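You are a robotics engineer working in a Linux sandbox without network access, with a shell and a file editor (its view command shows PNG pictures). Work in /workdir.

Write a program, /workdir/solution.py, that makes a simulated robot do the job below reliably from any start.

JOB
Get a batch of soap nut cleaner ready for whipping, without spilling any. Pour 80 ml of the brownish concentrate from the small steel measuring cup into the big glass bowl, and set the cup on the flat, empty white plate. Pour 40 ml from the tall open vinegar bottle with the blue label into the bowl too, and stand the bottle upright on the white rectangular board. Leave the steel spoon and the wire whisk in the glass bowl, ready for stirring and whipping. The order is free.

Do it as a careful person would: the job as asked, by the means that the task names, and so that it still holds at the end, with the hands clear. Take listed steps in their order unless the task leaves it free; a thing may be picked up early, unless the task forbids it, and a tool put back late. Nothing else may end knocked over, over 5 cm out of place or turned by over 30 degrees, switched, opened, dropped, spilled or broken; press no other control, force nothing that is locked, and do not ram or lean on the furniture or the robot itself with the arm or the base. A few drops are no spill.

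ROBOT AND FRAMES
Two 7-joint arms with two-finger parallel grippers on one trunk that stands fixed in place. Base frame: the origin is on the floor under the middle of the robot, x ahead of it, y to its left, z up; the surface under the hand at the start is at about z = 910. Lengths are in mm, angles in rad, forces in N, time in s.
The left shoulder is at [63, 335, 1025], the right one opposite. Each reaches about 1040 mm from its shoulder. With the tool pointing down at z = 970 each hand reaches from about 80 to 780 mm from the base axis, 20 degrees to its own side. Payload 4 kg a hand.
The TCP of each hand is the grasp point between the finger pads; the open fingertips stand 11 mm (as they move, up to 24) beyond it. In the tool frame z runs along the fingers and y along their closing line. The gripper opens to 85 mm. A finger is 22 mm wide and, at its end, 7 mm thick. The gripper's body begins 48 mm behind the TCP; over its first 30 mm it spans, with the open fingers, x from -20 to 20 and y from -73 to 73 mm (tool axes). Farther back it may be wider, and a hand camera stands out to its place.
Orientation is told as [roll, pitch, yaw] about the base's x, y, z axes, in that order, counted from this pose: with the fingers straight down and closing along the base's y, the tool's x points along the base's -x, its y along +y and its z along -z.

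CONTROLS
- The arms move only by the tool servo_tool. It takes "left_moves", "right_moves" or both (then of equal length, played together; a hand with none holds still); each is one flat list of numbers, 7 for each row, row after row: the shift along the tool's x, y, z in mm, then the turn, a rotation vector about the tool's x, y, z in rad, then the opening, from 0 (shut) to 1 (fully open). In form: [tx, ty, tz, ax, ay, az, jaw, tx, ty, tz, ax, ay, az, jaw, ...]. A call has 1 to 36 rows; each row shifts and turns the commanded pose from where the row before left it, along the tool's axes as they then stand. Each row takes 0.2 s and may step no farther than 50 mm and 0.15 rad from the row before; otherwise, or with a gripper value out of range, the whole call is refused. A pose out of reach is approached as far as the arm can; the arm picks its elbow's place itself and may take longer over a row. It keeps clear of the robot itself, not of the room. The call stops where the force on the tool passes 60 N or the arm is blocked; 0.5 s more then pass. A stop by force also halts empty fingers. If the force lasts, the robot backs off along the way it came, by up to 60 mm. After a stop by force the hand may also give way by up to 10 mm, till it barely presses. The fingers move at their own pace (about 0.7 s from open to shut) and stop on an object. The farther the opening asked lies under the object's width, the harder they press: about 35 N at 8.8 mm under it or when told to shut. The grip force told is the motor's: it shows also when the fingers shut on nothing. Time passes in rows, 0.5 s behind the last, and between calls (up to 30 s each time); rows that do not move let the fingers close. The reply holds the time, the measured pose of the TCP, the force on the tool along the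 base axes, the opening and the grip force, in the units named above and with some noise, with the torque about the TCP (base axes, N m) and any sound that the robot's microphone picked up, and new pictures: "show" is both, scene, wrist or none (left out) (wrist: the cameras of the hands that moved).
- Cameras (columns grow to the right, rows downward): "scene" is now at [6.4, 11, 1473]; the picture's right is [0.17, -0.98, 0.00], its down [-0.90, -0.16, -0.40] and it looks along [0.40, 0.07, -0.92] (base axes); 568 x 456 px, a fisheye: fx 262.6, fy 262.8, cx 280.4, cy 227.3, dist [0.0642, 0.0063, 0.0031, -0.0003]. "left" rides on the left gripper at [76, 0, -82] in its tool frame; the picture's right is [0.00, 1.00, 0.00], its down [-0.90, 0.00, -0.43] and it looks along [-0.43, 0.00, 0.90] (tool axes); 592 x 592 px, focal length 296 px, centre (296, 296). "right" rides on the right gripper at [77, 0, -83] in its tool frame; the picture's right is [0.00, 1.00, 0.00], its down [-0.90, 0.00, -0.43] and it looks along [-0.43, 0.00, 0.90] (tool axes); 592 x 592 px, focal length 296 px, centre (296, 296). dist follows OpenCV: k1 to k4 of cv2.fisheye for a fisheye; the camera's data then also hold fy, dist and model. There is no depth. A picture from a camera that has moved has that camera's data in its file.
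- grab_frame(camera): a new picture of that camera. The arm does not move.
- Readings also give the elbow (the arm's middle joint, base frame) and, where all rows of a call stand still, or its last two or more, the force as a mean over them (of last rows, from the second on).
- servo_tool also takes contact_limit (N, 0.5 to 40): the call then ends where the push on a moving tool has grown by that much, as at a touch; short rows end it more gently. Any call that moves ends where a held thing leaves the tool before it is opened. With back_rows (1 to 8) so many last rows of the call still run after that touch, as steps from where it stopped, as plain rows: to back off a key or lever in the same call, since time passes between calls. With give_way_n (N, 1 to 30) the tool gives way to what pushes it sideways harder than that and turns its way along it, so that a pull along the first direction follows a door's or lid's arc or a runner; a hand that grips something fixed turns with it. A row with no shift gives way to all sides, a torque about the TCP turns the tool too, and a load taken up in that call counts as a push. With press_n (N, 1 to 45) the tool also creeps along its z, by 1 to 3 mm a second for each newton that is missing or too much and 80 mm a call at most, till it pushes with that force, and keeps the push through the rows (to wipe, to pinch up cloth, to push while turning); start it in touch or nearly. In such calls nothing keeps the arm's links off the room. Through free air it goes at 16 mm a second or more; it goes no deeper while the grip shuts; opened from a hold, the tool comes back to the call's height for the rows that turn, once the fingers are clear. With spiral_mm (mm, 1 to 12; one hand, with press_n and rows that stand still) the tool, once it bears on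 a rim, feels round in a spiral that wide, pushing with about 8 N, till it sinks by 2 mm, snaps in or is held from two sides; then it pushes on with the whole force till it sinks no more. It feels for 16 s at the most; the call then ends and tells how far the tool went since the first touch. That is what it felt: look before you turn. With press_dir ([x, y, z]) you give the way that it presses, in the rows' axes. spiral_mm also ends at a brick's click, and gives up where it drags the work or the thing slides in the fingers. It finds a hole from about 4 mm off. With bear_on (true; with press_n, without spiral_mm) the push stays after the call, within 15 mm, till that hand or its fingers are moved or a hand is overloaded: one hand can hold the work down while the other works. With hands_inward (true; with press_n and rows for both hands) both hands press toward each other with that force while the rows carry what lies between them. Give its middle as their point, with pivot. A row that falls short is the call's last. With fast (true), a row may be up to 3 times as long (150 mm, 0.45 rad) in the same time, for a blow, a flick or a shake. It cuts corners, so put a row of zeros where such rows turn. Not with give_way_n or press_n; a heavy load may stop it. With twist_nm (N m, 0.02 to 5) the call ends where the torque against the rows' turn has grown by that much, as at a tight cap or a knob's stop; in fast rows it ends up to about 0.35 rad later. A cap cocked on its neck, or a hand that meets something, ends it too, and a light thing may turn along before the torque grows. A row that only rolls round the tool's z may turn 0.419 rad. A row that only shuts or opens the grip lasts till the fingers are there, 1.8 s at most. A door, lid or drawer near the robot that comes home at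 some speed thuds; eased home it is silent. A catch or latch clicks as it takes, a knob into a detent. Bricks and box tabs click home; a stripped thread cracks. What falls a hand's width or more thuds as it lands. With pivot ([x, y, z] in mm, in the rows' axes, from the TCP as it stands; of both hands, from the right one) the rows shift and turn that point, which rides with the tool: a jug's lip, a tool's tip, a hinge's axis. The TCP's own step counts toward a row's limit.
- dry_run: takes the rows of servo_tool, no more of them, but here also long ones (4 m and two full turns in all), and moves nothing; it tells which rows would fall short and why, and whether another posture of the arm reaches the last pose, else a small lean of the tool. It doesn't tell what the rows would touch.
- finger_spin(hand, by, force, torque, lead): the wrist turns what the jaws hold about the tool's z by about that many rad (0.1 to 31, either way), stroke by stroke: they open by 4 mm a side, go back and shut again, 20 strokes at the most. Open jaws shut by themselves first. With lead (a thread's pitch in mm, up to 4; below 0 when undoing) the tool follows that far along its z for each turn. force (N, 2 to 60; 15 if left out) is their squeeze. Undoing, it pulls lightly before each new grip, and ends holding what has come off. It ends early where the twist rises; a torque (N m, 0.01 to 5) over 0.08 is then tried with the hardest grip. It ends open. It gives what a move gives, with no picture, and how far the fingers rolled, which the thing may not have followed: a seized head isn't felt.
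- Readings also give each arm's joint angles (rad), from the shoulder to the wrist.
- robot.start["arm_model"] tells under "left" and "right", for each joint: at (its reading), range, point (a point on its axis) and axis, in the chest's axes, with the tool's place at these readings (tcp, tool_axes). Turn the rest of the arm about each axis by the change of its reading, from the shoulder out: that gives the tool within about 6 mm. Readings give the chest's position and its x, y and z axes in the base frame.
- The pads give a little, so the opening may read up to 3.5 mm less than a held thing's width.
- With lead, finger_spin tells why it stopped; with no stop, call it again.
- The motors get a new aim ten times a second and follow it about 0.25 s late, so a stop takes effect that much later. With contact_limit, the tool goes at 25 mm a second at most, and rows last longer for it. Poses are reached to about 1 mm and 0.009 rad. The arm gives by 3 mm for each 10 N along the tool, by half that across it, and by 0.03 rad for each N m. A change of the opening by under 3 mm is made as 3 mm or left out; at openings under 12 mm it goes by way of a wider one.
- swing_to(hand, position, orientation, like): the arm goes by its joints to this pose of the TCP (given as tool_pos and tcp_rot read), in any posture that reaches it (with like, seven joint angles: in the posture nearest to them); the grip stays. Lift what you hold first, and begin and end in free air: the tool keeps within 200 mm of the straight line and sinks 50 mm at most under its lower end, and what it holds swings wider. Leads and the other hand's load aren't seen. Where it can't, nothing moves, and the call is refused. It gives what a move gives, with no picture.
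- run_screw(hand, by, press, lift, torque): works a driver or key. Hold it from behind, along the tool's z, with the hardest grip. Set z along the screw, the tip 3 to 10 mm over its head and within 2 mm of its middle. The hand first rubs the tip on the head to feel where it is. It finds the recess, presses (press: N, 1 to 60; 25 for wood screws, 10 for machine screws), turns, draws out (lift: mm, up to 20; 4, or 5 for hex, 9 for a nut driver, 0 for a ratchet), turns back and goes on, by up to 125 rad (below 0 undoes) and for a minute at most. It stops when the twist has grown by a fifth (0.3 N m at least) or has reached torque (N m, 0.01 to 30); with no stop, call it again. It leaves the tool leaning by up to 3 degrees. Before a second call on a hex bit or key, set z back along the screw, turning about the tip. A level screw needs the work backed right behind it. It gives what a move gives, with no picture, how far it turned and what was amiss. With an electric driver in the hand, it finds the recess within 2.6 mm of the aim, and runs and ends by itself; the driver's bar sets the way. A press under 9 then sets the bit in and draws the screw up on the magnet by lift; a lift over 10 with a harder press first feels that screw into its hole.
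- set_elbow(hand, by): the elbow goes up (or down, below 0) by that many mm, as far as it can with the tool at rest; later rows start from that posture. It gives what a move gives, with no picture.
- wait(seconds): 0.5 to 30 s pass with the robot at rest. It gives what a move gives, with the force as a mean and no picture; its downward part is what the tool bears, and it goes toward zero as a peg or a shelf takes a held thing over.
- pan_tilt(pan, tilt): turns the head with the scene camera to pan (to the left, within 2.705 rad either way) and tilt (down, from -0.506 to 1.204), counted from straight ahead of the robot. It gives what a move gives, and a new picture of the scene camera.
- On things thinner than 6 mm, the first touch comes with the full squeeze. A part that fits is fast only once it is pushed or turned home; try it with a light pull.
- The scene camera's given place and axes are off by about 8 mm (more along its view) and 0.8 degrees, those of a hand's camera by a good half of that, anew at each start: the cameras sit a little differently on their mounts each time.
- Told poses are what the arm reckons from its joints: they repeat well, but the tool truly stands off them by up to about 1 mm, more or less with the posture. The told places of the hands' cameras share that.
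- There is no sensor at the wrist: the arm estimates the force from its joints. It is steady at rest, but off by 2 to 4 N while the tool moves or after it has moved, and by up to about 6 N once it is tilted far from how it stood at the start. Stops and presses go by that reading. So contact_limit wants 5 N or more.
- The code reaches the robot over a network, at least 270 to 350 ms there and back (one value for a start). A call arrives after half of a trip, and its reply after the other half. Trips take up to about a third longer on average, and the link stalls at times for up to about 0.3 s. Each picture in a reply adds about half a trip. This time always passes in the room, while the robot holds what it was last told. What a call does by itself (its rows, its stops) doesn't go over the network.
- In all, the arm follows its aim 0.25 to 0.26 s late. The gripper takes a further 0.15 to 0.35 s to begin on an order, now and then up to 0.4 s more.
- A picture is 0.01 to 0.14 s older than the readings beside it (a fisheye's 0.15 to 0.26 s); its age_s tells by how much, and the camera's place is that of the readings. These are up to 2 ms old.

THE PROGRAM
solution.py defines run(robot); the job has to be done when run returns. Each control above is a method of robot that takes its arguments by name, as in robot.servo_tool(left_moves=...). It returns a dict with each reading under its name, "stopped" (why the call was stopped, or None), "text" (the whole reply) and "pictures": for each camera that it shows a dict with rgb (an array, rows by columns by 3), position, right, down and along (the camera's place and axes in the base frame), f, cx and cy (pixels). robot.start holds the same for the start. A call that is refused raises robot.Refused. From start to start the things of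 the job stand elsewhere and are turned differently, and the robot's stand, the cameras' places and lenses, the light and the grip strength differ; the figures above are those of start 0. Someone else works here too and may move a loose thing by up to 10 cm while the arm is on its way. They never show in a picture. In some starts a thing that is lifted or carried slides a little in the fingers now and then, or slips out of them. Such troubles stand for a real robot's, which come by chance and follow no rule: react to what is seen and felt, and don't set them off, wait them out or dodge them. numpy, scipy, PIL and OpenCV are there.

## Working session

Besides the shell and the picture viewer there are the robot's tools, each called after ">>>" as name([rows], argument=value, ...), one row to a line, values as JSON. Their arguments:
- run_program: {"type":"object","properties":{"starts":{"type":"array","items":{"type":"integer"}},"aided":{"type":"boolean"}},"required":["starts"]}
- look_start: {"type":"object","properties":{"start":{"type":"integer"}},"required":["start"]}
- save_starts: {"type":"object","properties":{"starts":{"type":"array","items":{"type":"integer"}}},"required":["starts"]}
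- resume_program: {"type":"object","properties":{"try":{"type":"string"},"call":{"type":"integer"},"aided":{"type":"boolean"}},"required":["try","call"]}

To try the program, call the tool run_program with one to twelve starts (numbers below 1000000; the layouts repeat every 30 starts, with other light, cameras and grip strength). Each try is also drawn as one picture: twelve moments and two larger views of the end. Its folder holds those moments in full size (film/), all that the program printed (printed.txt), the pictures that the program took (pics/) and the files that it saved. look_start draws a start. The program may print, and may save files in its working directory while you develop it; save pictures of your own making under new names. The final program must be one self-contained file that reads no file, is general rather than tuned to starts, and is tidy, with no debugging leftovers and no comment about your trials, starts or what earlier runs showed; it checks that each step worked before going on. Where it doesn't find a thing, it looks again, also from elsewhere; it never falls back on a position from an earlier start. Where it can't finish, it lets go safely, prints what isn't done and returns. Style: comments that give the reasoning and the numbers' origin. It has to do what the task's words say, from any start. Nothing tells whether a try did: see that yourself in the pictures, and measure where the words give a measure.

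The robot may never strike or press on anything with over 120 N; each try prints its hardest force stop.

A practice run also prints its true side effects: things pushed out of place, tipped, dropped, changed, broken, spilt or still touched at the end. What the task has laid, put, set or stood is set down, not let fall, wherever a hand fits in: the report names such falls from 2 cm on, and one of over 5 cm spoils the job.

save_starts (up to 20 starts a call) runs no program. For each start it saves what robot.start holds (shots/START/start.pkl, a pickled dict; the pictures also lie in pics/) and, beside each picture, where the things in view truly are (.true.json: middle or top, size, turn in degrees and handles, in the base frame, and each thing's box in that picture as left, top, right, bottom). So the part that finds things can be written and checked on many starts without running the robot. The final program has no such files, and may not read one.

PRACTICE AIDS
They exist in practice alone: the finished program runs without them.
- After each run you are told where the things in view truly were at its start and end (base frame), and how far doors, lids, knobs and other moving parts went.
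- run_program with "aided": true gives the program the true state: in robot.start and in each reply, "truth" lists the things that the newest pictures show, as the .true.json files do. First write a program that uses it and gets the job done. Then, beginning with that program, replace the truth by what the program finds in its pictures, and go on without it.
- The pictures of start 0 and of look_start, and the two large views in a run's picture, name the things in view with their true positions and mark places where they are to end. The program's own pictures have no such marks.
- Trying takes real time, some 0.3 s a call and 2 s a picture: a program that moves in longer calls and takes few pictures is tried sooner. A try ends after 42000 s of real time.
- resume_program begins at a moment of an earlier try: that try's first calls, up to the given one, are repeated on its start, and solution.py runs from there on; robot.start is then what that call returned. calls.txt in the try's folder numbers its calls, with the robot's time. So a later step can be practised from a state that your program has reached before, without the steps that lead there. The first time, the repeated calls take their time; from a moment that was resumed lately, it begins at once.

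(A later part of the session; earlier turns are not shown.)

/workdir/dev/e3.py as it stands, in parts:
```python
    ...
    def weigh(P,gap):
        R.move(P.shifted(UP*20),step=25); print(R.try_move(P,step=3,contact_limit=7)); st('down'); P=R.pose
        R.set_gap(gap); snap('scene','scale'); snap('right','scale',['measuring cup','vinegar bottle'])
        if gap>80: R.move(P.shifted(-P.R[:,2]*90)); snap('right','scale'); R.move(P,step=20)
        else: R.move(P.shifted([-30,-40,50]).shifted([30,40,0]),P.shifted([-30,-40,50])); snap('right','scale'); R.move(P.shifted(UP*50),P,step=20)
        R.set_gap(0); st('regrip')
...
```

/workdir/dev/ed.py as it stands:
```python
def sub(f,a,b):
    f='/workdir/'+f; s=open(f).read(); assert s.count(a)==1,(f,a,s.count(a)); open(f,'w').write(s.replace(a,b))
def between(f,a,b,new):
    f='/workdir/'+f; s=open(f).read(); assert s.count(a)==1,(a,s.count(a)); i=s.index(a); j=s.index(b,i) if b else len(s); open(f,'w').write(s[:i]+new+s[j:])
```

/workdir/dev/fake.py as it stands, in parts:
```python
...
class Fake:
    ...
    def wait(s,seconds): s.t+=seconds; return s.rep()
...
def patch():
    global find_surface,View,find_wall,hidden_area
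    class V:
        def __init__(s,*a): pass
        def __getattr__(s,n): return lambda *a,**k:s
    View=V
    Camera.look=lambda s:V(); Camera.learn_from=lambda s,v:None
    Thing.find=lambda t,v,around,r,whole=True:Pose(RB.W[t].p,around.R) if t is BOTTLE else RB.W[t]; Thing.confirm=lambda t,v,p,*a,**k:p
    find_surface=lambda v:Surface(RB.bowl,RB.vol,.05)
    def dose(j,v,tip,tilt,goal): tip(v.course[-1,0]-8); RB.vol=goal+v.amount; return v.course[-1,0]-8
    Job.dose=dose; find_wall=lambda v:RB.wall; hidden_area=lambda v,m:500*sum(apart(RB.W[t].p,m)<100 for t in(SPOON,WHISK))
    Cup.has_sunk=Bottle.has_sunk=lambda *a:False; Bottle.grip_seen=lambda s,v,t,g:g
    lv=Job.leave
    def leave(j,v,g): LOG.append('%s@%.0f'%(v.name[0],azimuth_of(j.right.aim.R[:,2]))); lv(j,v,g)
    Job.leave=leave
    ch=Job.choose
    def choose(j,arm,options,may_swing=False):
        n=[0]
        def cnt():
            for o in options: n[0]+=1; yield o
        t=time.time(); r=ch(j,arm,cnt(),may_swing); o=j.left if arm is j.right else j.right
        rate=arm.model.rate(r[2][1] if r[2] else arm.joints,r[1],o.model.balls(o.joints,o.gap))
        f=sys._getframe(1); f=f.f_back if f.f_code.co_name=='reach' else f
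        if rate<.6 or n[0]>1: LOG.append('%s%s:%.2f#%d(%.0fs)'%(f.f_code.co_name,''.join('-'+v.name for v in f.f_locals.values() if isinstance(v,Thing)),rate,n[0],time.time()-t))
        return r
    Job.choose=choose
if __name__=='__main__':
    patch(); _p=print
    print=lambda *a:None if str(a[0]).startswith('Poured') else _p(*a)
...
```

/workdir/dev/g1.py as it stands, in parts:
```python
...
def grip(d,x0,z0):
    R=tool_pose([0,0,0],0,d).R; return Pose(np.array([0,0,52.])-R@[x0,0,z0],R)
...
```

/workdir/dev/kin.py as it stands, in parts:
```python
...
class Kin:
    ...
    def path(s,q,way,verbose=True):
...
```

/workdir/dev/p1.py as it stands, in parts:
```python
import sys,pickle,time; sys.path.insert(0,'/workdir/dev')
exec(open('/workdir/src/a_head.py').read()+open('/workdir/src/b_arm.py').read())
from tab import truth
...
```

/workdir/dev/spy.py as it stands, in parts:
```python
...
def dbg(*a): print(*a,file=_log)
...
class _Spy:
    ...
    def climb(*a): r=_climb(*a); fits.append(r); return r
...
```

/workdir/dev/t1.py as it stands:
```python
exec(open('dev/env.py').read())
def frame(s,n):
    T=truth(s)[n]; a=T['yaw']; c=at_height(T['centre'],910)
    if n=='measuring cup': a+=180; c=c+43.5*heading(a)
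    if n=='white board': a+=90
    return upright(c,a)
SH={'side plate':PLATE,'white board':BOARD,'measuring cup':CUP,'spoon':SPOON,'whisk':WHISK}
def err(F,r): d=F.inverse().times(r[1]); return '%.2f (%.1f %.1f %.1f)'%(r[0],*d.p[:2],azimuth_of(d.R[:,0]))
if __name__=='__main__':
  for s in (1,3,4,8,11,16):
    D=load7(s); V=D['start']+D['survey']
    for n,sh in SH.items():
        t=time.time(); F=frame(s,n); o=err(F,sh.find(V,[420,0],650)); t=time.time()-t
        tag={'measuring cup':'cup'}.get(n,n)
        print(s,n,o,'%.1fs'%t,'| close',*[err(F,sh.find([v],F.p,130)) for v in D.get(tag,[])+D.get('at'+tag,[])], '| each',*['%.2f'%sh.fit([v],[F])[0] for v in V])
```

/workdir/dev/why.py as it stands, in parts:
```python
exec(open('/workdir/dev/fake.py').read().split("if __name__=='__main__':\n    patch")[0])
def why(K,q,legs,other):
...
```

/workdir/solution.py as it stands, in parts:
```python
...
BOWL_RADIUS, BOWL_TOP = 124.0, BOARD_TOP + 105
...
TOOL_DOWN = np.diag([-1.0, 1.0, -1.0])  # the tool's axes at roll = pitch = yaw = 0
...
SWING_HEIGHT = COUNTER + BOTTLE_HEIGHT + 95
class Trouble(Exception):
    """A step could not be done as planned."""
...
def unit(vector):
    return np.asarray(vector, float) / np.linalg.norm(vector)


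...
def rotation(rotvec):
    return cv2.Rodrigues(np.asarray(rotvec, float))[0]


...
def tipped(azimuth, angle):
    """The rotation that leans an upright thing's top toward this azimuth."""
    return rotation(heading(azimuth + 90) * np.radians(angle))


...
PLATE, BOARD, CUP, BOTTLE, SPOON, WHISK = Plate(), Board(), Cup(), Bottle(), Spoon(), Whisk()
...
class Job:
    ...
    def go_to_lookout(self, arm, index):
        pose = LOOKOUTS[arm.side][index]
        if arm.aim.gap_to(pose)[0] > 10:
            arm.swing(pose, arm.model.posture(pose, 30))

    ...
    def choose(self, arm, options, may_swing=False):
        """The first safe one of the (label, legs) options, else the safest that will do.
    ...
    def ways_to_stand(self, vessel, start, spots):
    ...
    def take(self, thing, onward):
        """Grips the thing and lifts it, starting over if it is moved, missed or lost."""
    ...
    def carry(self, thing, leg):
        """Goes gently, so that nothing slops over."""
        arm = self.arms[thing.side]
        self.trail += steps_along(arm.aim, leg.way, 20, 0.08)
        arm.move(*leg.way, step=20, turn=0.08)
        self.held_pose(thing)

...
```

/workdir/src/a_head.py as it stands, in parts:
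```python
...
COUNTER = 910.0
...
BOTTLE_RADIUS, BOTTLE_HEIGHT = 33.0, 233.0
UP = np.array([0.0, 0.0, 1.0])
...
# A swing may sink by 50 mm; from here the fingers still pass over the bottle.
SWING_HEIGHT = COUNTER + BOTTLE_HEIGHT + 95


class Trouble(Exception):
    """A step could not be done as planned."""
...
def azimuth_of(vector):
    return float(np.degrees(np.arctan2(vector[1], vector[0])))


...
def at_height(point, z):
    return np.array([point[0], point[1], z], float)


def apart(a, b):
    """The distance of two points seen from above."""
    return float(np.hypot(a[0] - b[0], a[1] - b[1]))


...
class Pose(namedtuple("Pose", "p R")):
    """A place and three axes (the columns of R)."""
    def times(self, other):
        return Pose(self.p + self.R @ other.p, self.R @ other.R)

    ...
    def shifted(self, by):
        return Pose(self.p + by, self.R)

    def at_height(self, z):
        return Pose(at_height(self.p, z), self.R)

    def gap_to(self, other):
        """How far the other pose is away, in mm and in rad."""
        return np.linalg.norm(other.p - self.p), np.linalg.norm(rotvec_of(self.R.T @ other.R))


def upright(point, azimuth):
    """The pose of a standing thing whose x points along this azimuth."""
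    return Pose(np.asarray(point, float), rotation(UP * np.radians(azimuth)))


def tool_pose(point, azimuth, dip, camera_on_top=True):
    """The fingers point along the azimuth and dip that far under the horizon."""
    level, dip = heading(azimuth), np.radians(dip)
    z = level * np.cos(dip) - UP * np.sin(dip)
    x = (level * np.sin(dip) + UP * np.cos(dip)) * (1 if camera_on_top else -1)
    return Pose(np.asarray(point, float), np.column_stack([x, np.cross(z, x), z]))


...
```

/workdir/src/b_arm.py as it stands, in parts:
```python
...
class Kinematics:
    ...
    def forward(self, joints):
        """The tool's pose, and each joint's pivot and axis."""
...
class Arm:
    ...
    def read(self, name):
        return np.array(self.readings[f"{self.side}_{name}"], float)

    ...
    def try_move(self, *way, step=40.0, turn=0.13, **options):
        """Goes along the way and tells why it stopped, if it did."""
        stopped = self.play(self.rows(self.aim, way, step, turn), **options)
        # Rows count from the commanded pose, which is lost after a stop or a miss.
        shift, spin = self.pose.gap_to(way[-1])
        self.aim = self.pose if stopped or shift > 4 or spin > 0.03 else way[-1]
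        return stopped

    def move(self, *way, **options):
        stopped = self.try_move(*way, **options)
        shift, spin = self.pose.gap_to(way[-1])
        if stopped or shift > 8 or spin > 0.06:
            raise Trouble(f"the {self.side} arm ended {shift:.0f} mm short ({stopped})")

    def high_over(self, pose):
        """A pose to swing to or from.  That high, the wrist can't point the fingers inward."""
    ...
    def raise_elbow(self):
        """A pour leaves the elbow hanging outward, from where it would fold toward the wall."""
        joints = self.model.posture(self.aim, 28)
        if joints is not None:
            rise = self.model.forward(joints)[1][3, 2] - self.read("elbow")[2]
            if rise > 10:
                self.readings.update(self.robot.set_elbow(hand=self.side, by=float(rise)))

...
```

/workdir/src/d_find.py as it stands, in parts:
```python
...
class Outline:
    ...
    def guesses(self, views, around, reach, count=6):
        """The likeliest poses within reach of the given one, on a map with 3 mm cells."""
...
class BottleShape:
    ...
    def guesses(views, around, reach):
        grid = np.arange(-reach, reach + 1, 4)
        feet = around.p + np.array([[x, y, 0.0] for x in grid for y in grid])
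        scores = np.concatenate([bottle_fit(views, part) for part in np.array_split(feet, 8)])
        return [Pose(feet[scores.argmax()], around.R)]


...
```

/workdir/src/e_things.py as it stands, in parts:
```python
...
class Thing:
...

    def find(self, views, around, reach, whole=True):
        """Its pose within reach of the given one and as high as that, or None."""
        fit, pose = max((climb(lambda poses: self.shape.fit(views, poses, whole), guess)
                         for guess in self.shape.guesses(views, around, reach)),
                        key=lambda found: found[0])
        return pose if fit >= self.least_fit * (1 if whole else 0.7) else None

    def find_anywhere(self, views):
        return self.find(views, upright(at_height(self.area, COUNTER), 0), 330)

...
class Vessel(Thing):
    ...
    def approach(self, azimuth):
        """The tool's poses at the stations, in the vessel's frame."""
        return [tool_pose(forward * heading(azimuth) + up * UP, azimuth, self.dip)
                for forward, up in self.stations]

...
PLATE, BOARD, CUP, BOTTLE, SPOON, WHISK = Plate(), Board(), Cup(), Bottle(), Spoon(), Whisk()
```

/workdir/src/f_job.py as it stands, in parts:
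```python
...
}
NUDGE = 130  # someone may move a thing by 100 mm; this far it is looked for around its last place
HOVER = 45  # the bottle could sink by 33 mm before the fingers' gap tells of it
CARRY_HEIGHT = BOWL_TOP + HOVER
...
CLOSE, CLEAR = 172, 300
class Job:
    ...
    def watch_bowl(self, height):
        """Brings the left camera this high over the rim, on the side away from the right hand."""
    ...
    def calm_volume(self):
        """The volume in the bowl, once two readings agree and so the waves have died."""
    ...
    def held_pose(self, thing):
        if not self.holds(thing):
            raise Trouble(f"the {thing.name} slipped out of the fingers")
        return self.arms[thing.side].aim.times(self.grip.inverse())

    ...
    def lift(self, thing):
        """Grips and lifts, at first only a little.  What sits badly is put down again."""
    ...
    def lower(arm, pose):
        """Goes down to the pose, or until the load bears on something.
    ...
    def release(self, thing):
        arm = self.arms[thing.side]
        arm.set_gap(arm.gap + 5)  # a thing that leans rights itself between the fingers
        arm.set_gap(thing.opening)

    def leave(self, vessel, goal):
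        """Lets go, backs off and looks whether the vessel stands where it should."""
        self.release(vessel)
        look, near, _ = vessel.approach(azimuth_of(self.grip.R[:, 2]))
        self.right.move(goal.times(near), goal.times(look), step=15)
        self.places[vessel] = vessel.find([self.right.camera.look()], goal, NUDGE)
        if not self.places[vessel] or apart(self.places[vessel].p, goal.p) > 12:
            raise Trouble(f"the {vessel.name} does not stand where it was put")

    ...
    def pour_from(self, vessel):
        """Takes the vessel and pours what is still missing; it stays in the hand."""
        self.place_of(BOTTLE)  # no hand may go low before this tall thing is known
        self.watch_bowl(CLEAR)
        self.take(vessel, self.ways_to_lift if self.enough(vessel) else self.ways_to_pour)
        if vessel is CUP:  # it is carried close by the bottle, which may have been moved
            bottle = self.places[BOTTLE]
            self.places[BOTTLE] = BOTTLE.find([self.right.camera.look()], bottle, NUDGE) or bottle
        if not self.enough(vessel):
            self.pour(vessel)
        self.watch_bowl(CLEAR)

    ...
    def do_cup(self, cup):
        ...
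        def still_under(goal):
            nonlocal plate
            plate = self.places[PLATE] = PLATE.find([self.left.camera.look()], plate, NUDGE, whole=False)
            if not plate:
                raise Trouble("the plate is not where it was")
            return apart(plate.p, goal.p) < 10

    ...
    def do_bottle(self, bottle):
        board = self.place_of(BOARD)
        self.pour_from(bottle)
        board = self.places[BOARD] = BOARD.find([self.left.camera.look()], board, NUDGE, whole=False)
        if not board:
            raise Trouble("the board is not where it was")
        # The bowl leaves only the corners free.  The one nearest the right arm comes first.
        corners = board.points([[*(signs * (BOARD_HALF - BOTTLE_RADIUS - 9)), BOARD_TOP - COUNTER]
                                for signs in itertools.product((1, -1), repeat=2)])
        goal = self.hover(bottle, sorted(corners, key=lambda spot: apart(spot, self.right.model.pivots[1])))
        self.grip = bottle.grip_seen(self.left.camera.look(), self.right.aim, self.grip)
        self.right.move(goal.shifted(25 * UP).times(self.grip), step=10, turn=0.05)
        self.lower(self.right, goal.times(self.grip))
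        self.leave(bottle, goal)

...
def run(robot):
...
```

```bash
cd /workdir && python - <<'EOF'
import sys; sys.path.insert(0,'dev')
from ed import *
between('src/e_things.py','    def find(self, views, around, reach, whole=True):','    def find_anywhere','''    def find(self, views, around, reach, demand=1.0, whole=True):
        """Its pose within reach of the given one and as high as that, or None."""
        fit, pose = max((climb(lambda poses: self.shape.fit(views, poses, whole), guess)
                         for guess in self.shape.guesses(views, around, reach)),
                        key=lambda found: found[0])
        return pose if fit >= demand * self.least_fit else None

    def find_covered(self, view, around):
        """Finds it near its last place while other things hide about a third of it."""
        return self.find([view], around, NUDGE, demand=0.7, whole=False)

''')
sub('src/f_job.py','NUDGE = 130  # someone may move a thing by 100 mm; this far it is looked for around its last place\n','')
sub('src/a_head.py','SWING_HEIGHT = COUNTER + BOTTLE_HEIGHT + 95\n','SWING_HEIGHT = COUNTER + BOTTLE_HEIGHT + 95\n# Someone may move a thing by 100 mm; this far it is looked for around its last place.\nNUDGE = 130\n')
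sub('src/f_job.py','PLATE.find([self.left.camera.look()], plate, NUDGE, whole=False)','PLATE.find_covered(self.left.camera.look(), plate)')
sub('src/f_job.py','BOARD.find([self.left.camera.look()], board, NUDGE, whole=False)','BOARD.find_covered(self.left.camera.look(), board)')
sub('src/f_job.py','''        self.places[vessel] = vessel.find([self.right.camera.look()], goal, NUDGE)
        if not self.places[vessel] or apart(self.places[vessel].p, goal.p) > 12:
''','''        # On white, the 30 % of an outline's fit that come from the granite are missing.
        self.places[vessel] = vessel.find([self.right.camera.look()], goal, NUDGE, demand=0.7)
        if not self.places[vessel] or apart(self.places[vessel].p, goal.p) > 25:
''')
sub('src/f_job.py','BOTTLE.find([self.right.camera.look()], bottle, NUDGE) or bottle','BOTTLE.find([self.right.camera.look()], bottle, NUDGE, 1.3) or bottle')
EOF
cat > dev/weigh.py <<'EOF'

def _weigh(j,v):
    R=j.right; skew=azimuth_of(j.grip.R[:,2]); start=j.held_pose(v)
    goal=upright(at_height(j.bowl,926)+[-45,-718,0],-5-skew); mid=upright(at_height(j.bowl,CARRY_HEIGHT)+[-130,-330,0],30-skew)
    R.move(*[p.times(j.grip) for p in(start.at_height(CARRY_HEIGHT),mid,goal.at_height(CARRY_HEIGHT),goal.shifted(35*UP))],step=20,turn=.08)
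    j.lower(R,goal.times(j.grip)); P=R.aim; j.release(v)
    look,near,g=[goal.shifted(2*UP).times(p) for p in v.approach(skew)]; far=Pose(goal.p+[-160,10,150 if v is CUP else 190],tool_pose([0,0,0],-5,45).R)
    R.move(near,look,far,step=20); R.wait(1); im=R.camera.look().rgb; _weigh.n+=1; cv2.imwrite(f'scale{_weigh.n}.png',im[...,::-1])
    R.move(look); seen=v.find([R.camera.look()],goal.shifted(2*UP),40,0.0); seen=seen if apart(seen.p,goal.p)<20 and seen.gap_to(goal)[1]<.2 else goal.shifted(2*UP)
    home=j.places[v]
    for _ in range(3):
        look,near,g=[seen.times(p) for p in v.approach(skew)]; R.move(near,g,step=10); j.places[v]=seen
        if j.lift(v): break
    j.places[v]=home
    R.move(mid.times(j.grip),step=20,turn=.08); R.raise_elbow()
_weigh.n=0
_pour=Job.pour
def _p2(j,v):
    _weigh(j,v); _pour(j,v); j.watch_bowl(CLEAR); j.right.raise_elbow(); _weigh(j,v); j.watch_bowl(CLOSE); dbg('  ALONE',j.calm_volume())
Job.pour=_p2
Job.do_utensil=lambda j,u:None
EOF
cat > /tmp/fw.py <<'EOF'
exec(open('/workdir/dev/fake.py').read().split("if __name__=='__main__':\n    patch")[0])
patch(); dbg=lambda *a:None; cv2.imwrite=lambda *a:None
exec(open('/workdir/dev/weigh.py').read().replace('R.camera.look().rgb','np.zeros((2,2,3))'))
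for n in (0,3,7,12,22,25):
    RB=Fake(n); LOG=[]; run(RB); print(n,RB.near,*LOG)
EOF
sed -i 's/Thing.find=lambda t,v,around,r,whole=True:/Thing.find=lambda t,v,around,r,*a,**k:/' dev/fake.py; python /tmp/fw.py | grep -v Poured | cut -c1-200
```

```text
0 {'wall': (-11, 'row'), 'arm': (36, 'row')} BIGSWINGr c@50 pour-bottle:0.85#3(0s) b@65
3 {'wall': (43, 'row'), 'arm': (36, 'row')} BIGSWINGr hover-cup:1.00#5(0s) c@70 pour-bottle:0.16#10(0s) hover-bottle:1.00#3(0s) b@80
7 {'wall': (64, 'row'), 'arm': (36, 'row')} BIGSWINGr c@50 b@65
12 {'wall': (59, 'row'), 'arm': (36, 'row')} BIGSWINGr c@50 b@65
22 {'wall': (-8, 'row'), 'arm': (36, 'row')} BIGSWINGr c@50 b@65
25 {'wall': (-10, 'row'), 'arm': (36, 'row')} BIGSWINGr c@50 take-bottle:0.81#11(0s) pour-bottle:0.85#3(0s) b@65
```

```bash
cd /workdir && sed -i 's/^    _weigh(j,v); _pour/    j.right.raise_elbow(); _weigh(j,v); _pour/' dev/weigh.py && sed -i 's/for n in (0,3,7,12,22,25)/for n in (0,4,6,7,9,12,13,15,22,25,27,29)/' /tmp/fw.py && python /tmp/fw.py | grep -v Poured | cut -c1-200; cat src/*.py dev/weigh.py dev/spy.py > solution.py; python -c "import solution"
```

```text
Trouble: the right arm has no safe way.
0 {'wall': (-11, 'row'), 'arm': (36, 'row')} BIGSWINGr pour-bottle:0.85#3(0s) b@65 pour-cup:0.67#6(0s) c@50 BIGSWINGr
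Trouble: the right arm has no safe way.
   unreachable right [ 576.88 -590.28 1109.  ] [-3.09 -0.5  -1.85  1.75 -1.45  1.26  1.7 ]
   unreachable right [ 572.6  -570.76 1087.  ] [-3.07 -0.5  -1.86  1.83 -1.48  1.24  1.78]
   unreachable right [ 572.6  -570.76 1087.  ] [-3.07 -0.5  -1.86  1.83 -1.48  1.24  1.78]
4 {'wall': (53, 'row'), 'arm': (36, 'row')} BIGSWINGr pour-bottle:0.34#10(0s) b@65 pour-cup:0.89#6(0s) c@50 BIGSWINGl BIGSWINGr
6 {'wall': (-7, 'row'), 'arm': (36, 'row')} BIGSWINGr hover-cup:1.00#3(0s) c@60 b@65
Trouble: the right arm has no safe way.
   unreachable right [ 576.88 -590.28 1109.  ] [-3.09 -0.5  -1.85  1.75 -1.45  1.26  1.7 ]
   unreachable right [ 572.6  -570.76 1087.  ] [-3.07 -0.5  -1.86  1.83 -1.48  1.24  1.78]
   unreachable right [ 572.6  -570.76 1087.  ] [-3.07 -0.5  -1.86  1.83 -1.48  1.24  1.78]
7 {'wall': (54, 'row'), 'arm': (36, 'row')} BIGSWINGr pour-bottle:0.85#3(0s) b@65 pour-cup:0.89#6(0s) c@50 BIGSWINGl BIGSWINGr
Trouble: the right arm has no safe way.
9 {'wall': (-14, 'row'), 'arm': (36, 'row')} BIGSWINGr pour-bottle:0.85#3(0s) b@65 pour-cup:0.68#6(0s) hover-cup:1.00#4(0s) c@30 BIGSWINGl BIGSWINGr
Trouble: the right arm has no safe way.
   unreachable right [ 576.88 -590.28 1109.  ] [-3.09 -0.5  -1.85  1.75 -1.45  1.26  1.7 ]
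   unreachable right [ 572.6  -570.76 1089.  ] [-3.06 -0.5  -1.86  1.82 -1.48  1.25  1.78]
   unreachable right [ 572.6  -570.76 1089.  ] [-3.06 -0.5  -1.86  1.82 -1.48  1.25  1.78]
12 {'wall': (52, 'row'), 'arm': (36, 'row')} BIGSWINGr pour-bottle:0.44#10(0s) b@65 pour-cup:0.89#6(0s) c@50 BIGSWINGl BIGSWINGr
13 {'wall': (-7, 'row'), 'arm': (36, 'row')} BIGSWINGr hover-cup:1.00#4(0s) c@30 BIGSWINGr b@65
Trouble: the right arm has no safe way.
Trouble: the right arm has no safe way.
Trouble: the right arm has no safe way.
Trouble: the right arm has no safe way.
Trouble: the right arm has no safe way.
Trouble: the right arm has no safe way.
Not done: the cup is not in its place.
Not done: the bottle is not in its place.
Not done: only 0 of 80 ml came from the cup.
Not done: only 0 of 40 ml came from the bottle.
15 {'wall': (-11, 'row'), 'arm': (119, 'swing')} BIGSWINGr take-bottle:0.81#11(0s)
22 {'wall': (-7, 'row'), 'arm': (36, 'row')} BIGSWINGr c@50 b@65
Trouble: the right arm has no safe way.
25 {'wall': (-17, 'row'), 'arm': (36, 'row')} BIGSWINGr take-bottle:0.81#11(0s) pour-bottle:0.85#3(0s) b@65 pour-cup:0.68#6(0s) c@50 BIGSWINGr
27 {'wall': (-16, 'row'), 'arm': (36, 'row')} BIGSWINGr BIGSWINGl hover-cup:1.00#2(0s) c@40 b@65
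Trouble: the right arm has no safe way.
Trouble: the right arm has no safe way.
Trouble: the right arm has no safe way.
Trouble: the right arm has no safe way.
Trouble: the right arm has no safe way.
Trouble: the right arm has no safe way.
Not done: the cup is not in its place.
Not done: the bottle is not in its place.
Not done: only 0 of 80 ml came from the cup.
Not done: only 0 of 40 ml came from the bottle.
29 {'wall': (44, 'row'), 'arm': (111, 'row')} BIGSWINGr
```

```bash
cd /workdir && cat > dev/weigh.py <<'EOF'

def _put(j,v,spot,headings):
    v.headings=headings
    goal,legs,_=j.choose(j.right,j.ways_to_stand(v,j.held_pose(v),[spot])); del v.headings
    j.carry(v,legs[0]); j.lower(j.right,goal.times(j.grip)); j.release(v)
    look,near,_=v.approach(azimuth_of(j.grip.R[:,2])); j.right.move(goal.times(near),goal.times(look),step=15); j.places[v]=goal
    return goal
def _weigh(j,v,back=True):
    R=j.right; j.go_to_lookout(j.left,0); v.least_fit=.3
    j.take(v,j.ways_to_lift); home=j.places[v]; az=azimuth_of(R.aim.R[:,2]); R.raise_elbow()
    goal=_put(j,v,at_height(j.bowl,927)+[-45,-718,0],(-5,-15,5,-25,-35))
    look=R.aim; R.move(Pose(goal.p+[-160,20,150 if v is CUP else 190],tool_pose([0,0,0],-5,45).R),step=20); R.wait(1)
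    _weigh.n+=1; cv2.imwrite(f'scale{_weigh.n}.png',R.camera.look().rgb[...,::-1]); R.move(look)
    if back:
        a=v.approach(azimuth_of(j.grip.R[:,2]))
        for _ in range(3):
            seen=v.find([R.camera.look()],goal,40,0.0); j.places[v]=seen=seen if apart(seen.p,goal.p)<15 and seen.gap_to(goal)[1]<.2 else goal
            R.move(seen.times(a[1]),seen.times(a[2]),step=10)
            if j.lift(v): break
            R.move(seen.times(a[1]),look,step=20)
        R.raise_elbow(); _put(j,v,home.p,(az,az-10,az+10,az-25,az+25))
    del v.least_fit
_weigh.n=0
_dc=Job.do_cup
def _dc2(j,v):
    if not _weigh.n: _weigh(j,CUP); _weigh(j,BOTTLE); j.go_to_lookout(j.right,1)
    _dc(j,v)
Job.do_cup=_dc2
Job.do_utensil=lambda j,u:_weigh(j,CUP) if u is SPOON else _weigh(j,BOTTLE,False)
EOF
sed -i 's/RB=Fake(n); LOG/_weigh.n=0; RB=Fake(n); LOG/; s/for n in (0,4,6,7,9,12,13,15,22,25,27,29)/for n in (0,3,4,6,7,9,12,13,15,21,22,25,27,29)/' /tmp/fw.py; python /tmp/fw.py | grep -v Poured | sed 's/BIGSWING.//g' | cut -c1-200; cat src/*.py dev/weigh.py dev/spy.py > solution.py; python -c "import solution"
```

```text
0 {'wall': (43, 'row'), 'arm': (36, 'row')}  _put-bottle:1.00#4(0s) c@50 b@65 _put-bottle:1.00#3(0s)
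3 {'wall': (34, 'row'), 'arm': (36, 'row')}  hover-cup:0.66#3(0s) c@60 b@65 _put-bottle:1.00#3(0s)
4 {'wall': (56, 'row'), 'arm': (36, 'row')}  c@50 b@65
   unreachable right [ 640. -618. 1168.] [-3.07 -0.27 -2.38  1.85 -2.    0.32  1.93]
Trouble: the right arm has no safe way.
Trouble: the right arm has no safe way.
Trouble: the right arm has no safe way.
Trouble: the right arm has no safe way.
Trouble: the right arm has no safe way.
Trouble: the right arm has no safe way.
Trouble: the right arm has no safe way.
Not done: the bottle is not in its place.
Not done: the whisk is not in its place.
Not done: only 0 of 40 ml came from the bottle.
6 {'wall': (53, 'row'), 'arm': (36, 'row')}  _put-bottle:1.00#4(0s) hover-cup:0.99#3(0s) c@60
7 {'wall': (60, 'row'), 'arm': (36, 'row')}  c@50 b@65
9 {'wall': (40, 'row'), 'arm': (36, 'row')}  _put-bottle:1.00#5(0s) hover-cup:1.00#4(0s) c@30 b@65 _put-cup:0.43#10(0s) _put-cup:0.55#10(0s) _put-bottle:1.00#3(0s)
12 {'wall': (43, 'row'), 'arm': (36, 'row')}  _put-bottle:1.00#2(0s) c@50 b@65
   unreachable right [ 640. -618. 1168.] [-3.08 -0.27 -2.38  1.86 -2.    0.32  1.93]
Trouble: the right arm has no safe way.
Trouble: the right arm has no safe way.
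Trouble: the right arm has no safe way.
Trouble: the right arm has no safe way.
Trouble: the right arm has no safe way.
Trouble: the right arm has no safe way.
Trouble: the right arm has no safe way.
Not done: the bottle is not in its place.
Not done: the whisk is not in its place.
Not done: only 0 of 40 ml came from the bottle.
13 {'wall': (52, 'row'), 'arm': (36, 'row')}  _put-bottle:1.00#4(0s) hover-cup:0.99#4(0s) c@30 
   unreachable right [ 319.97 -184.5  1238.  ] [-1.78 -0.21 -1.12  1.68 -0.97  2.07  2.04]
Trouble: the right arm ended 32 mm short (blocked).
   unreachable right [ 322.18 -184.5  1238.  ] [-1.78 -0.2  -1.13  1.68 -0.96  2.06  2.03]
Trouble: the right arm ended 32 mm short (blocked).
   unreachable right [ 322.18 -184.5  1238.  ] [-1.78 -0.2  -1.13  1.68 -0.96  2.06  2.03]
Trouble: the right arm ended 32 mm short (blocked).
   unreachable right [ 322.18 -184.5  1238.  ] [-1.78 -0.2  -1.13  1.68 -0.96  2.06  2.03]
Trouble: the right arm ended 32 mm short (blocked).
   unreachable right [ 322.18 -184.5  1238.  ] [-1.78 -0.2  -1.13  1.68 -0.96  2.06  2.03]
Trouble: the right arm ended 32 mm short (blocked).
   unreachable right [ 322.18 -184.5  1238.  ] [-1.78 -0.2  -1.13  1.68 -0.96  2.06  2.03]
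Trouble: the right arm ended 32 mm short (blocked).
   unreachable right [ 322.18 -184.5  1238.  ] [-1.78 -0.2  -1.13  1.68 -0.96  2.06  2.03]
Trouble: the right arm ended 32 mm short (blocked).
   unreachable right [ 322.18 -184.5  1238.  ] [-1.78 -0.2  -1.13  1.68 -0.96  2.06  2.03]
Trouble: the right arm ended 32 mm short (blocked).
   unreachable right [ 322.18 -184.5  1238.  ] [-1.78 -0.2  -1.13  1.68 -0.96  2.06  2.03]
Trouble: the right arm ended 32 mm short (blocked).
   unreachable right [ 322.18 -184.5  1238.  ] [-1.78 -0.2  -1.13  1.68 -0.96  2.06  2.03]
Trouble: the right arm ended 32 mm short (blocked).
   unreachable right [ 322.18 -184.5  1238.  ] [-1.78 -0.2  -1.13  1.68 -0.96  2.06  2.03]
Trouble: the right arm ended 32 mm short (blocked).
   unreachable right [ 322.18 -184.5  1238.  ] [-1.78 -0.2  -1.13  1.68 -0.96  2.06  2.03]
Trouble: the right arm ended 32 mm short (blocked).
   unreachable right [ 322.18 -184.5  1238.  ] [-1.78 -0.2  -1.13  1.68 -0.96  2.06  2.03]
Trouble: the right arm ended 32 mm short (blocked).
Not done: the cup is not in its place.
Not done: the bottle is not in its place.
Not done: the spoon is not in its place.
Not done: the whisk is not in its place.
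Not done: only 0 of 80 ml came from the cup.
Not done: only 0 of 40 ml came from the bottle.
15 {'wall': (34, 'row'), 'arm': (119, 'swing')}  take-bottle:1.00#2(0s) take-bottle:0.81#11(0s)
21 {'wall': (40, 'row'), 'arm': (36, 'row')}  hover-cup:1.00#4(0s) c@30 b@65
   unreachable right [ 640. -618. 1168.] [-3.09 -0.27 -2.4   1.86 -2.    0.32  1.94]
Trouble: the right arm has no safe way.
Trouble: the right arm has no safe way.
Trouble: the right arm has no safe way.
Trouble: the right arm has no safe way.
Trouble: the right arm has no safe way.
Trouble: the right arm has no safe way.
Trouble: the right arm has no safe way.
Not done: the bottle is not in its place.
Not done: the whisk is not in its place.
Not done: only 0 of 40 ml came from the bottle.
22 {'wall': (48, 'row'), 'arm': (36, 'row')}  _put-bottle:1.00#4(0s) c@50
   unreachable right [ 467.65 -560.95 1122.  ] [-3.28  0.13 -2.59  2.4  -2.55  0.36  2.74]
Trouble: the right arm ended 11 mm short (blocked).
Trouble: the right arm has no safe way.
Trouble: the right arm has no safe way.
Trouble: the right arm has no safe way.
Trouble: the right arm has no safe way.
Trouble: the right arm has no safe way.
Trouble: the right arm has no safe way.
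Not done: the bottle is not in its place.
Not done: the whisk is not in its place.
Not done: only 0 of 40 ml came from the bottle.
25 {'wall': (43, 'row'), 'arm': (36, 'row')}  take-bottle:1.00#2(0s) _put-bottle:1.00#4(0s)  c@50
   unreachable right [ 640. -618. 1168.] [-3.09 -0.27 -2.4   1.86 -2.    0.32  1.94]
Trouble: the right arm has no safe way.
Trouble: the right arm has no safe way.
Trouble: the right arm has no safe way.
Trouble: the right arm has no safe way.
Trouble: the right arm has no safe way.
Trouble: the right arm has no safe way.
Trouble: the right arm has no safe way.
Not done: the bottle is not in its place.
Not done: the whisk is not in its place.
Not done: only 0 of 40 ml came from the bottle.
27 {'wall': (46, 'row'), 'arm': (36, 'row')}   _put-bottle:1.00#4(0s) hover-cup:1.00#2(0s) c@40 
29 {'wall': (60, 'row'), 'arm': (36, 'row')}  c@50 hover-bottle:1.00#3(0s) b@80
```

```bash
cd /workdir && python - <<'EOF'
import sys; sys.path.insert(0,'dev')
from ed import *
between('src/b_arm.py','    def high_over(self, pose):','        angles = Rotation.from_matrix(pose.R @ TOOL_DOWN)','''    def high_over(self, pose, more_lean=0):
        """A pose to swing to or from.  That high, the wrist can't point the fingers inward."""
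        out = (pose.p - self.model.pivots[1]) * [1, 1, 0]
        lean = more_lean + (np.interp(np.linalg.norm(out), [200, 450], [5, 25])
                            * np.interp(pose.R[:, 2] @ unit(out), [-0.5, 0.1, 0.35], [1.5, 1, 0]))
        ahead = max(0, 300 - np.linalg.norm(out))  # nor may it be over the shoulder
        return Pose(at_height(pose.p, SWING_HEIGHT) + [ahead, 0, 0] - 2 * lean * unit(out),
                    tipped(azimuth_of(-out), lean) @ pose.R)

    def rise(self):
        for more_lean in (0, 12, 12, 12):
            if self.aim.p[2] > SWING_HEIGHT - 25:
                return
            clear = self.aim.at_height(max(self.aim.p[2], BOWL_TOP + 90))
            self.try_move(clear, self.high_over(clear, more_lean))
        raise Trouble(f"the {self.side} arm does not get clear of the counter")

    def swing(self, pose, joints):
        self.rise()
''')
EOF
sed -i 's/for n in (0,3,4,6,7,9,12,13,15,21,22,25,27,29)/for n in (0,3,4,7,12,15,21,29)/' /tmp/fw.py; python /tmp/fw.py | grep -v Poured | sed 's/BIGSWING.//g' | cut -c1-200 | uniq | head -20; cat src/*.py dev/weigh.py dev/spy.py > solution.py; python -c "import solution"
```

```text
0 {'wall': (43, 'row'), 'arm': (36, 'row')}  _put-bottle:1.00#4(0s) c@50 b@65 _put-bottle:1.00#3(0s)
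3 {'wall': (34, 'row'), 'arm': (36, 'row')}  hover-cup:0.66#3(0s) c@60 b@65 _put-bottle:1.00#3(0s)
4 {'wall': (56, 'row'), 'arm': (36, 'row')}  c@50 b@65
7 {'wall': (60, 'row'), 'arm': (36, 'row')}  c@50 b@65
12 {'wall': (43, 'row'), 'arm': (36, 'row')}  _put-bottle:1.00#2(0s) c@50 b@65
   unreachable right [ 319.97 -184.5  1238.  ] [-1.78 -0.21 -1.12  1.68 -0.97  2.07  2.04]
   unreachable right [ 308.27 -190.64 1222.38] [-1.72 -0.24 -0.96  1.81 -0.97  2.08  2.24]
Trouble: the right arm does not get clear of the counter.
   unreachable right [ 322.18 -184.5  1238.  ] [-1.78 -0.2  -1.13  1.68 -0.96  2.06  2.03]
   unreachable right [ 308.27 -190.64 1222.38] [-1.72 -0.24 -0.96  1.81 -0.97  2.08  2.24]
Trouble: the right arm does not get clear of the counter.
   unreachable right [ 322.18 -184.5  1238.  ] [-1.78 -0.2  -1.13  1.68 -0.96  2.06  2.03]
   unreachable right [ 308.27 -190.64 1222.38] [-1.72 -0.24 -0.96  1.81 -0.97  2.08  2.24]
Trouble: the right arm does not get clear of the counter.
   unreachable right [ 322.18 -184.5  1238.  ] [-1.78 -0.2  -1.13  1.68 -0.96  2.06  2.03]
   unreachable right [ 308.27 -190.64 1222.38] [-1.72 -0.24 -0.96  1.81 -0.97  2.08  2.24]
Trouble: the right arm does not get clear of the counter.
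   unreachable right [ 322.18 -184.5  1238.  ] [-1.78 -0.2  -1.13  1.68 -0.96  2.06  2.03]
   unreachable right [ 308.27 -190.64 1222.38] [-1.72 -0.24 -0.96  1.81 -0.97  2.08  2.24]
Trouble: the right arm does not get clear of the counter.
```

```bash
cd /workdir && python - <<'EOF'
import sys; sys.path.insert(0,'dev')
from ed import *
between('src/b_arm.py','    def high_over(self, pose, more_lean=0):','        angles = Rotation.from_matrix(pose.R @ TOOL_DOWN)','''    def high_over(self, pose):
        """A pose to swing to or from.  That high, the wrist can't point the fingers inward."""
        out = (pose.p - self.model.pivots[1]) * [1, 1, 0]
        lean = (np.interp(np.linalg.norm(out), [200, 450], [5, 25])
                * np.interp(pose.R[:, 2] @ unit(out), [-0.5, 0.1, 0.35], [1.5, 1, 0]))
        ahead = max(0, 300 - np.linalg.norm(out))  # nor may it be over the shoulder
        return Pose(at_height(pose.p, SWING_HEIGHT) + [ahead, 0, 0] - 2 * lean * unit(out),
                    tipped(azimuth_of(-out), lean) @ pose.R)

    def rise(self):
        if self.aim.p[2] < SWING_HEIGHT - 25:
            clear = self.aim.at_height(max(self.aim.p[2], BOWL_TOP + 90))
            self.try_move(clear, self.high_over(clear))
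        if self.aim.p[2] < SWING_HEIGHT - 25:  # the wrist is at its stop and has to straighten
            pivots = self.model.forward(self.joints)[1]
            turn = rotation(0.4 * unit(np.cross(self.aim.R[:, 2], pivots[5] - pivots[3])))
            self.move(Pose(at_height(self.aim.p, SWING_HEIGHT), turn @ self.aim.R))

    def swing(self, pose, joints):
        self.rise()
''')
EOF
python /tmp/fw.py | grep -v Poured | sed 's/BIGSWING.//g' | cut -c1-200 | uniq | head -14; cat src/*.py dev/weigh.py dev/spy.py > solution.py; python -c "import solution"
```

```text
0 {'wall': (43, 'row'), 'arm': (36, 'row')}  _put-bottle:1.00#4(0s) c@50 b@65 _put-bottle:1.00#3(0s)
3 {'wall': (34, 'row'), 'arm': (36, 'row')}  hover-cup:0.66#3(0s) c@60 b@65 _put-bottle:1.00#3(0s)
4 {'wall': (56, 'row'), 'arm': (36, 'row')}  c@50 b@65
7 {'wall': (60, 'row'), 'arm': (36, 'row')}  c@50 b@65
12 {'wall': (43, 'row'), 'arm': (36, 'row')}  _put-bottle:1.00#2(0s) c@50 b@65
   unreachable right [ 319.97 -184.5  1238.  ] [-1.78 -0.21 -1.12  1.68 -0.97  2.07  2.04]
   unreachable right [ 314.97 -184.5  1214.56] [-1.72 -0.34 -0.91  1.79 -0.97  2.09  2.18]
Trouble: the right arm ended 31 mm short (blocked).
   unreachable right [ 322.18 -184.5  1238.  ] [-1.78 -0.2  -1.13  1.68 -0.96  2.06  2.03]
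   unreachable right [ 314.97 -184.5  1214.56] [-1.72 -0.34 -0.91  1.79 -0.97  2.09  2.18]
Trouble: the right arm ended 31 mm short (blocked).
   unreachable right [ 322.18 -184.5  1238.  ] [-1.78 -0.2  -1.13  1.68 -0.96  2.06  2.03]
   unreachable right [ 314.97 -184.5  1214.56] [-1.72 -0.34 -0.91  1.79 -0.97  2.09  2.18]
Trouble: the right arm ended 31 mm short (blocked).
```

```bash
cd /workdir && python - <<'EOF'
import sys; sys.path.insert(0,'dev')
from ed import *
between('src/b_arm.py','    def rise(self):','        angles = Rotation.from_matrix(pose.R @ TOOL_DOWN)','''    def swing(self, pose, joints):
        if self.aim.p[2] < SWING_HEIGHT - 25:
            clear = self.aim.at_height(max(self.aim.p[2], BOWL_TOP + 90))
            self.try_move(clear, self.high_over(clear))  # the wrist's stop may end this a little early
        if self.aim.p[2] < SWING_HEIGHT - 60:
            raise Trouble(f"the {self.side} arm does not get high enough to swing")
''')
EOF
python /tmp/fw.py | grep -v Poured | sed 's/BIGSWING.//g' | cut -c1-200 | uniq | head -14; cat src/*.py dev/weigh.py dev/spy.py > solution.py; python -c "import solution"
```

```text
0 {'wall': (43, 'row'), 'arm': (36, 'row')}  _put-bottle:1.00#4(0s) c@50 b@65 _put-bottle:1.00#3(0s)
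3 {'wall': (34, 'row'), 'arm': (36, 'row')}  hover-cup:0.66#3(0s) c@60 b@65 _put-bottle:1.00#3(0s)
4 {'wall': (56, 'row'), 'arm': (36, 'row')}  c@50 b@65
7 {'wall': (60, 'row'), 'arm': (36, 'row')}  c@50 b@65
12 {'wall': (43, 'row'), 'arm': (36, 'row')}  _put-bottle:1.00#2(0s) c@50 b@65
   unreachable right [ 319.97 -184.5  1238.  ] [-1.78 -0.21 -1.12  1.68 -0.97  2.07  2.04]
Trouble: the right arm has no safe way.
   unreachable right [ 540.   -618.   1060.38] [-1.47  0.39 -0.84  2.23 -2.58  0.49  3.07]
   unreachable right [ 540.   -618.   1060.43] [-1.47  0.39 -0.84  2.23 -2.58  0.49  3.07]
Trouble: the right arm has no safe way.
Not done: the bottle is not in its place.
Not done: the whisk is not in its place.
Not done: only 0 of 40 ml came from the bottle.
15 {'wall': (21, 'row'), 'arm': (36, 'row')}  take-bottle:1.00#2(0s) _put-bottle:0.92#2(0s)  hover-cup:1.00#3(0s) c@60
```

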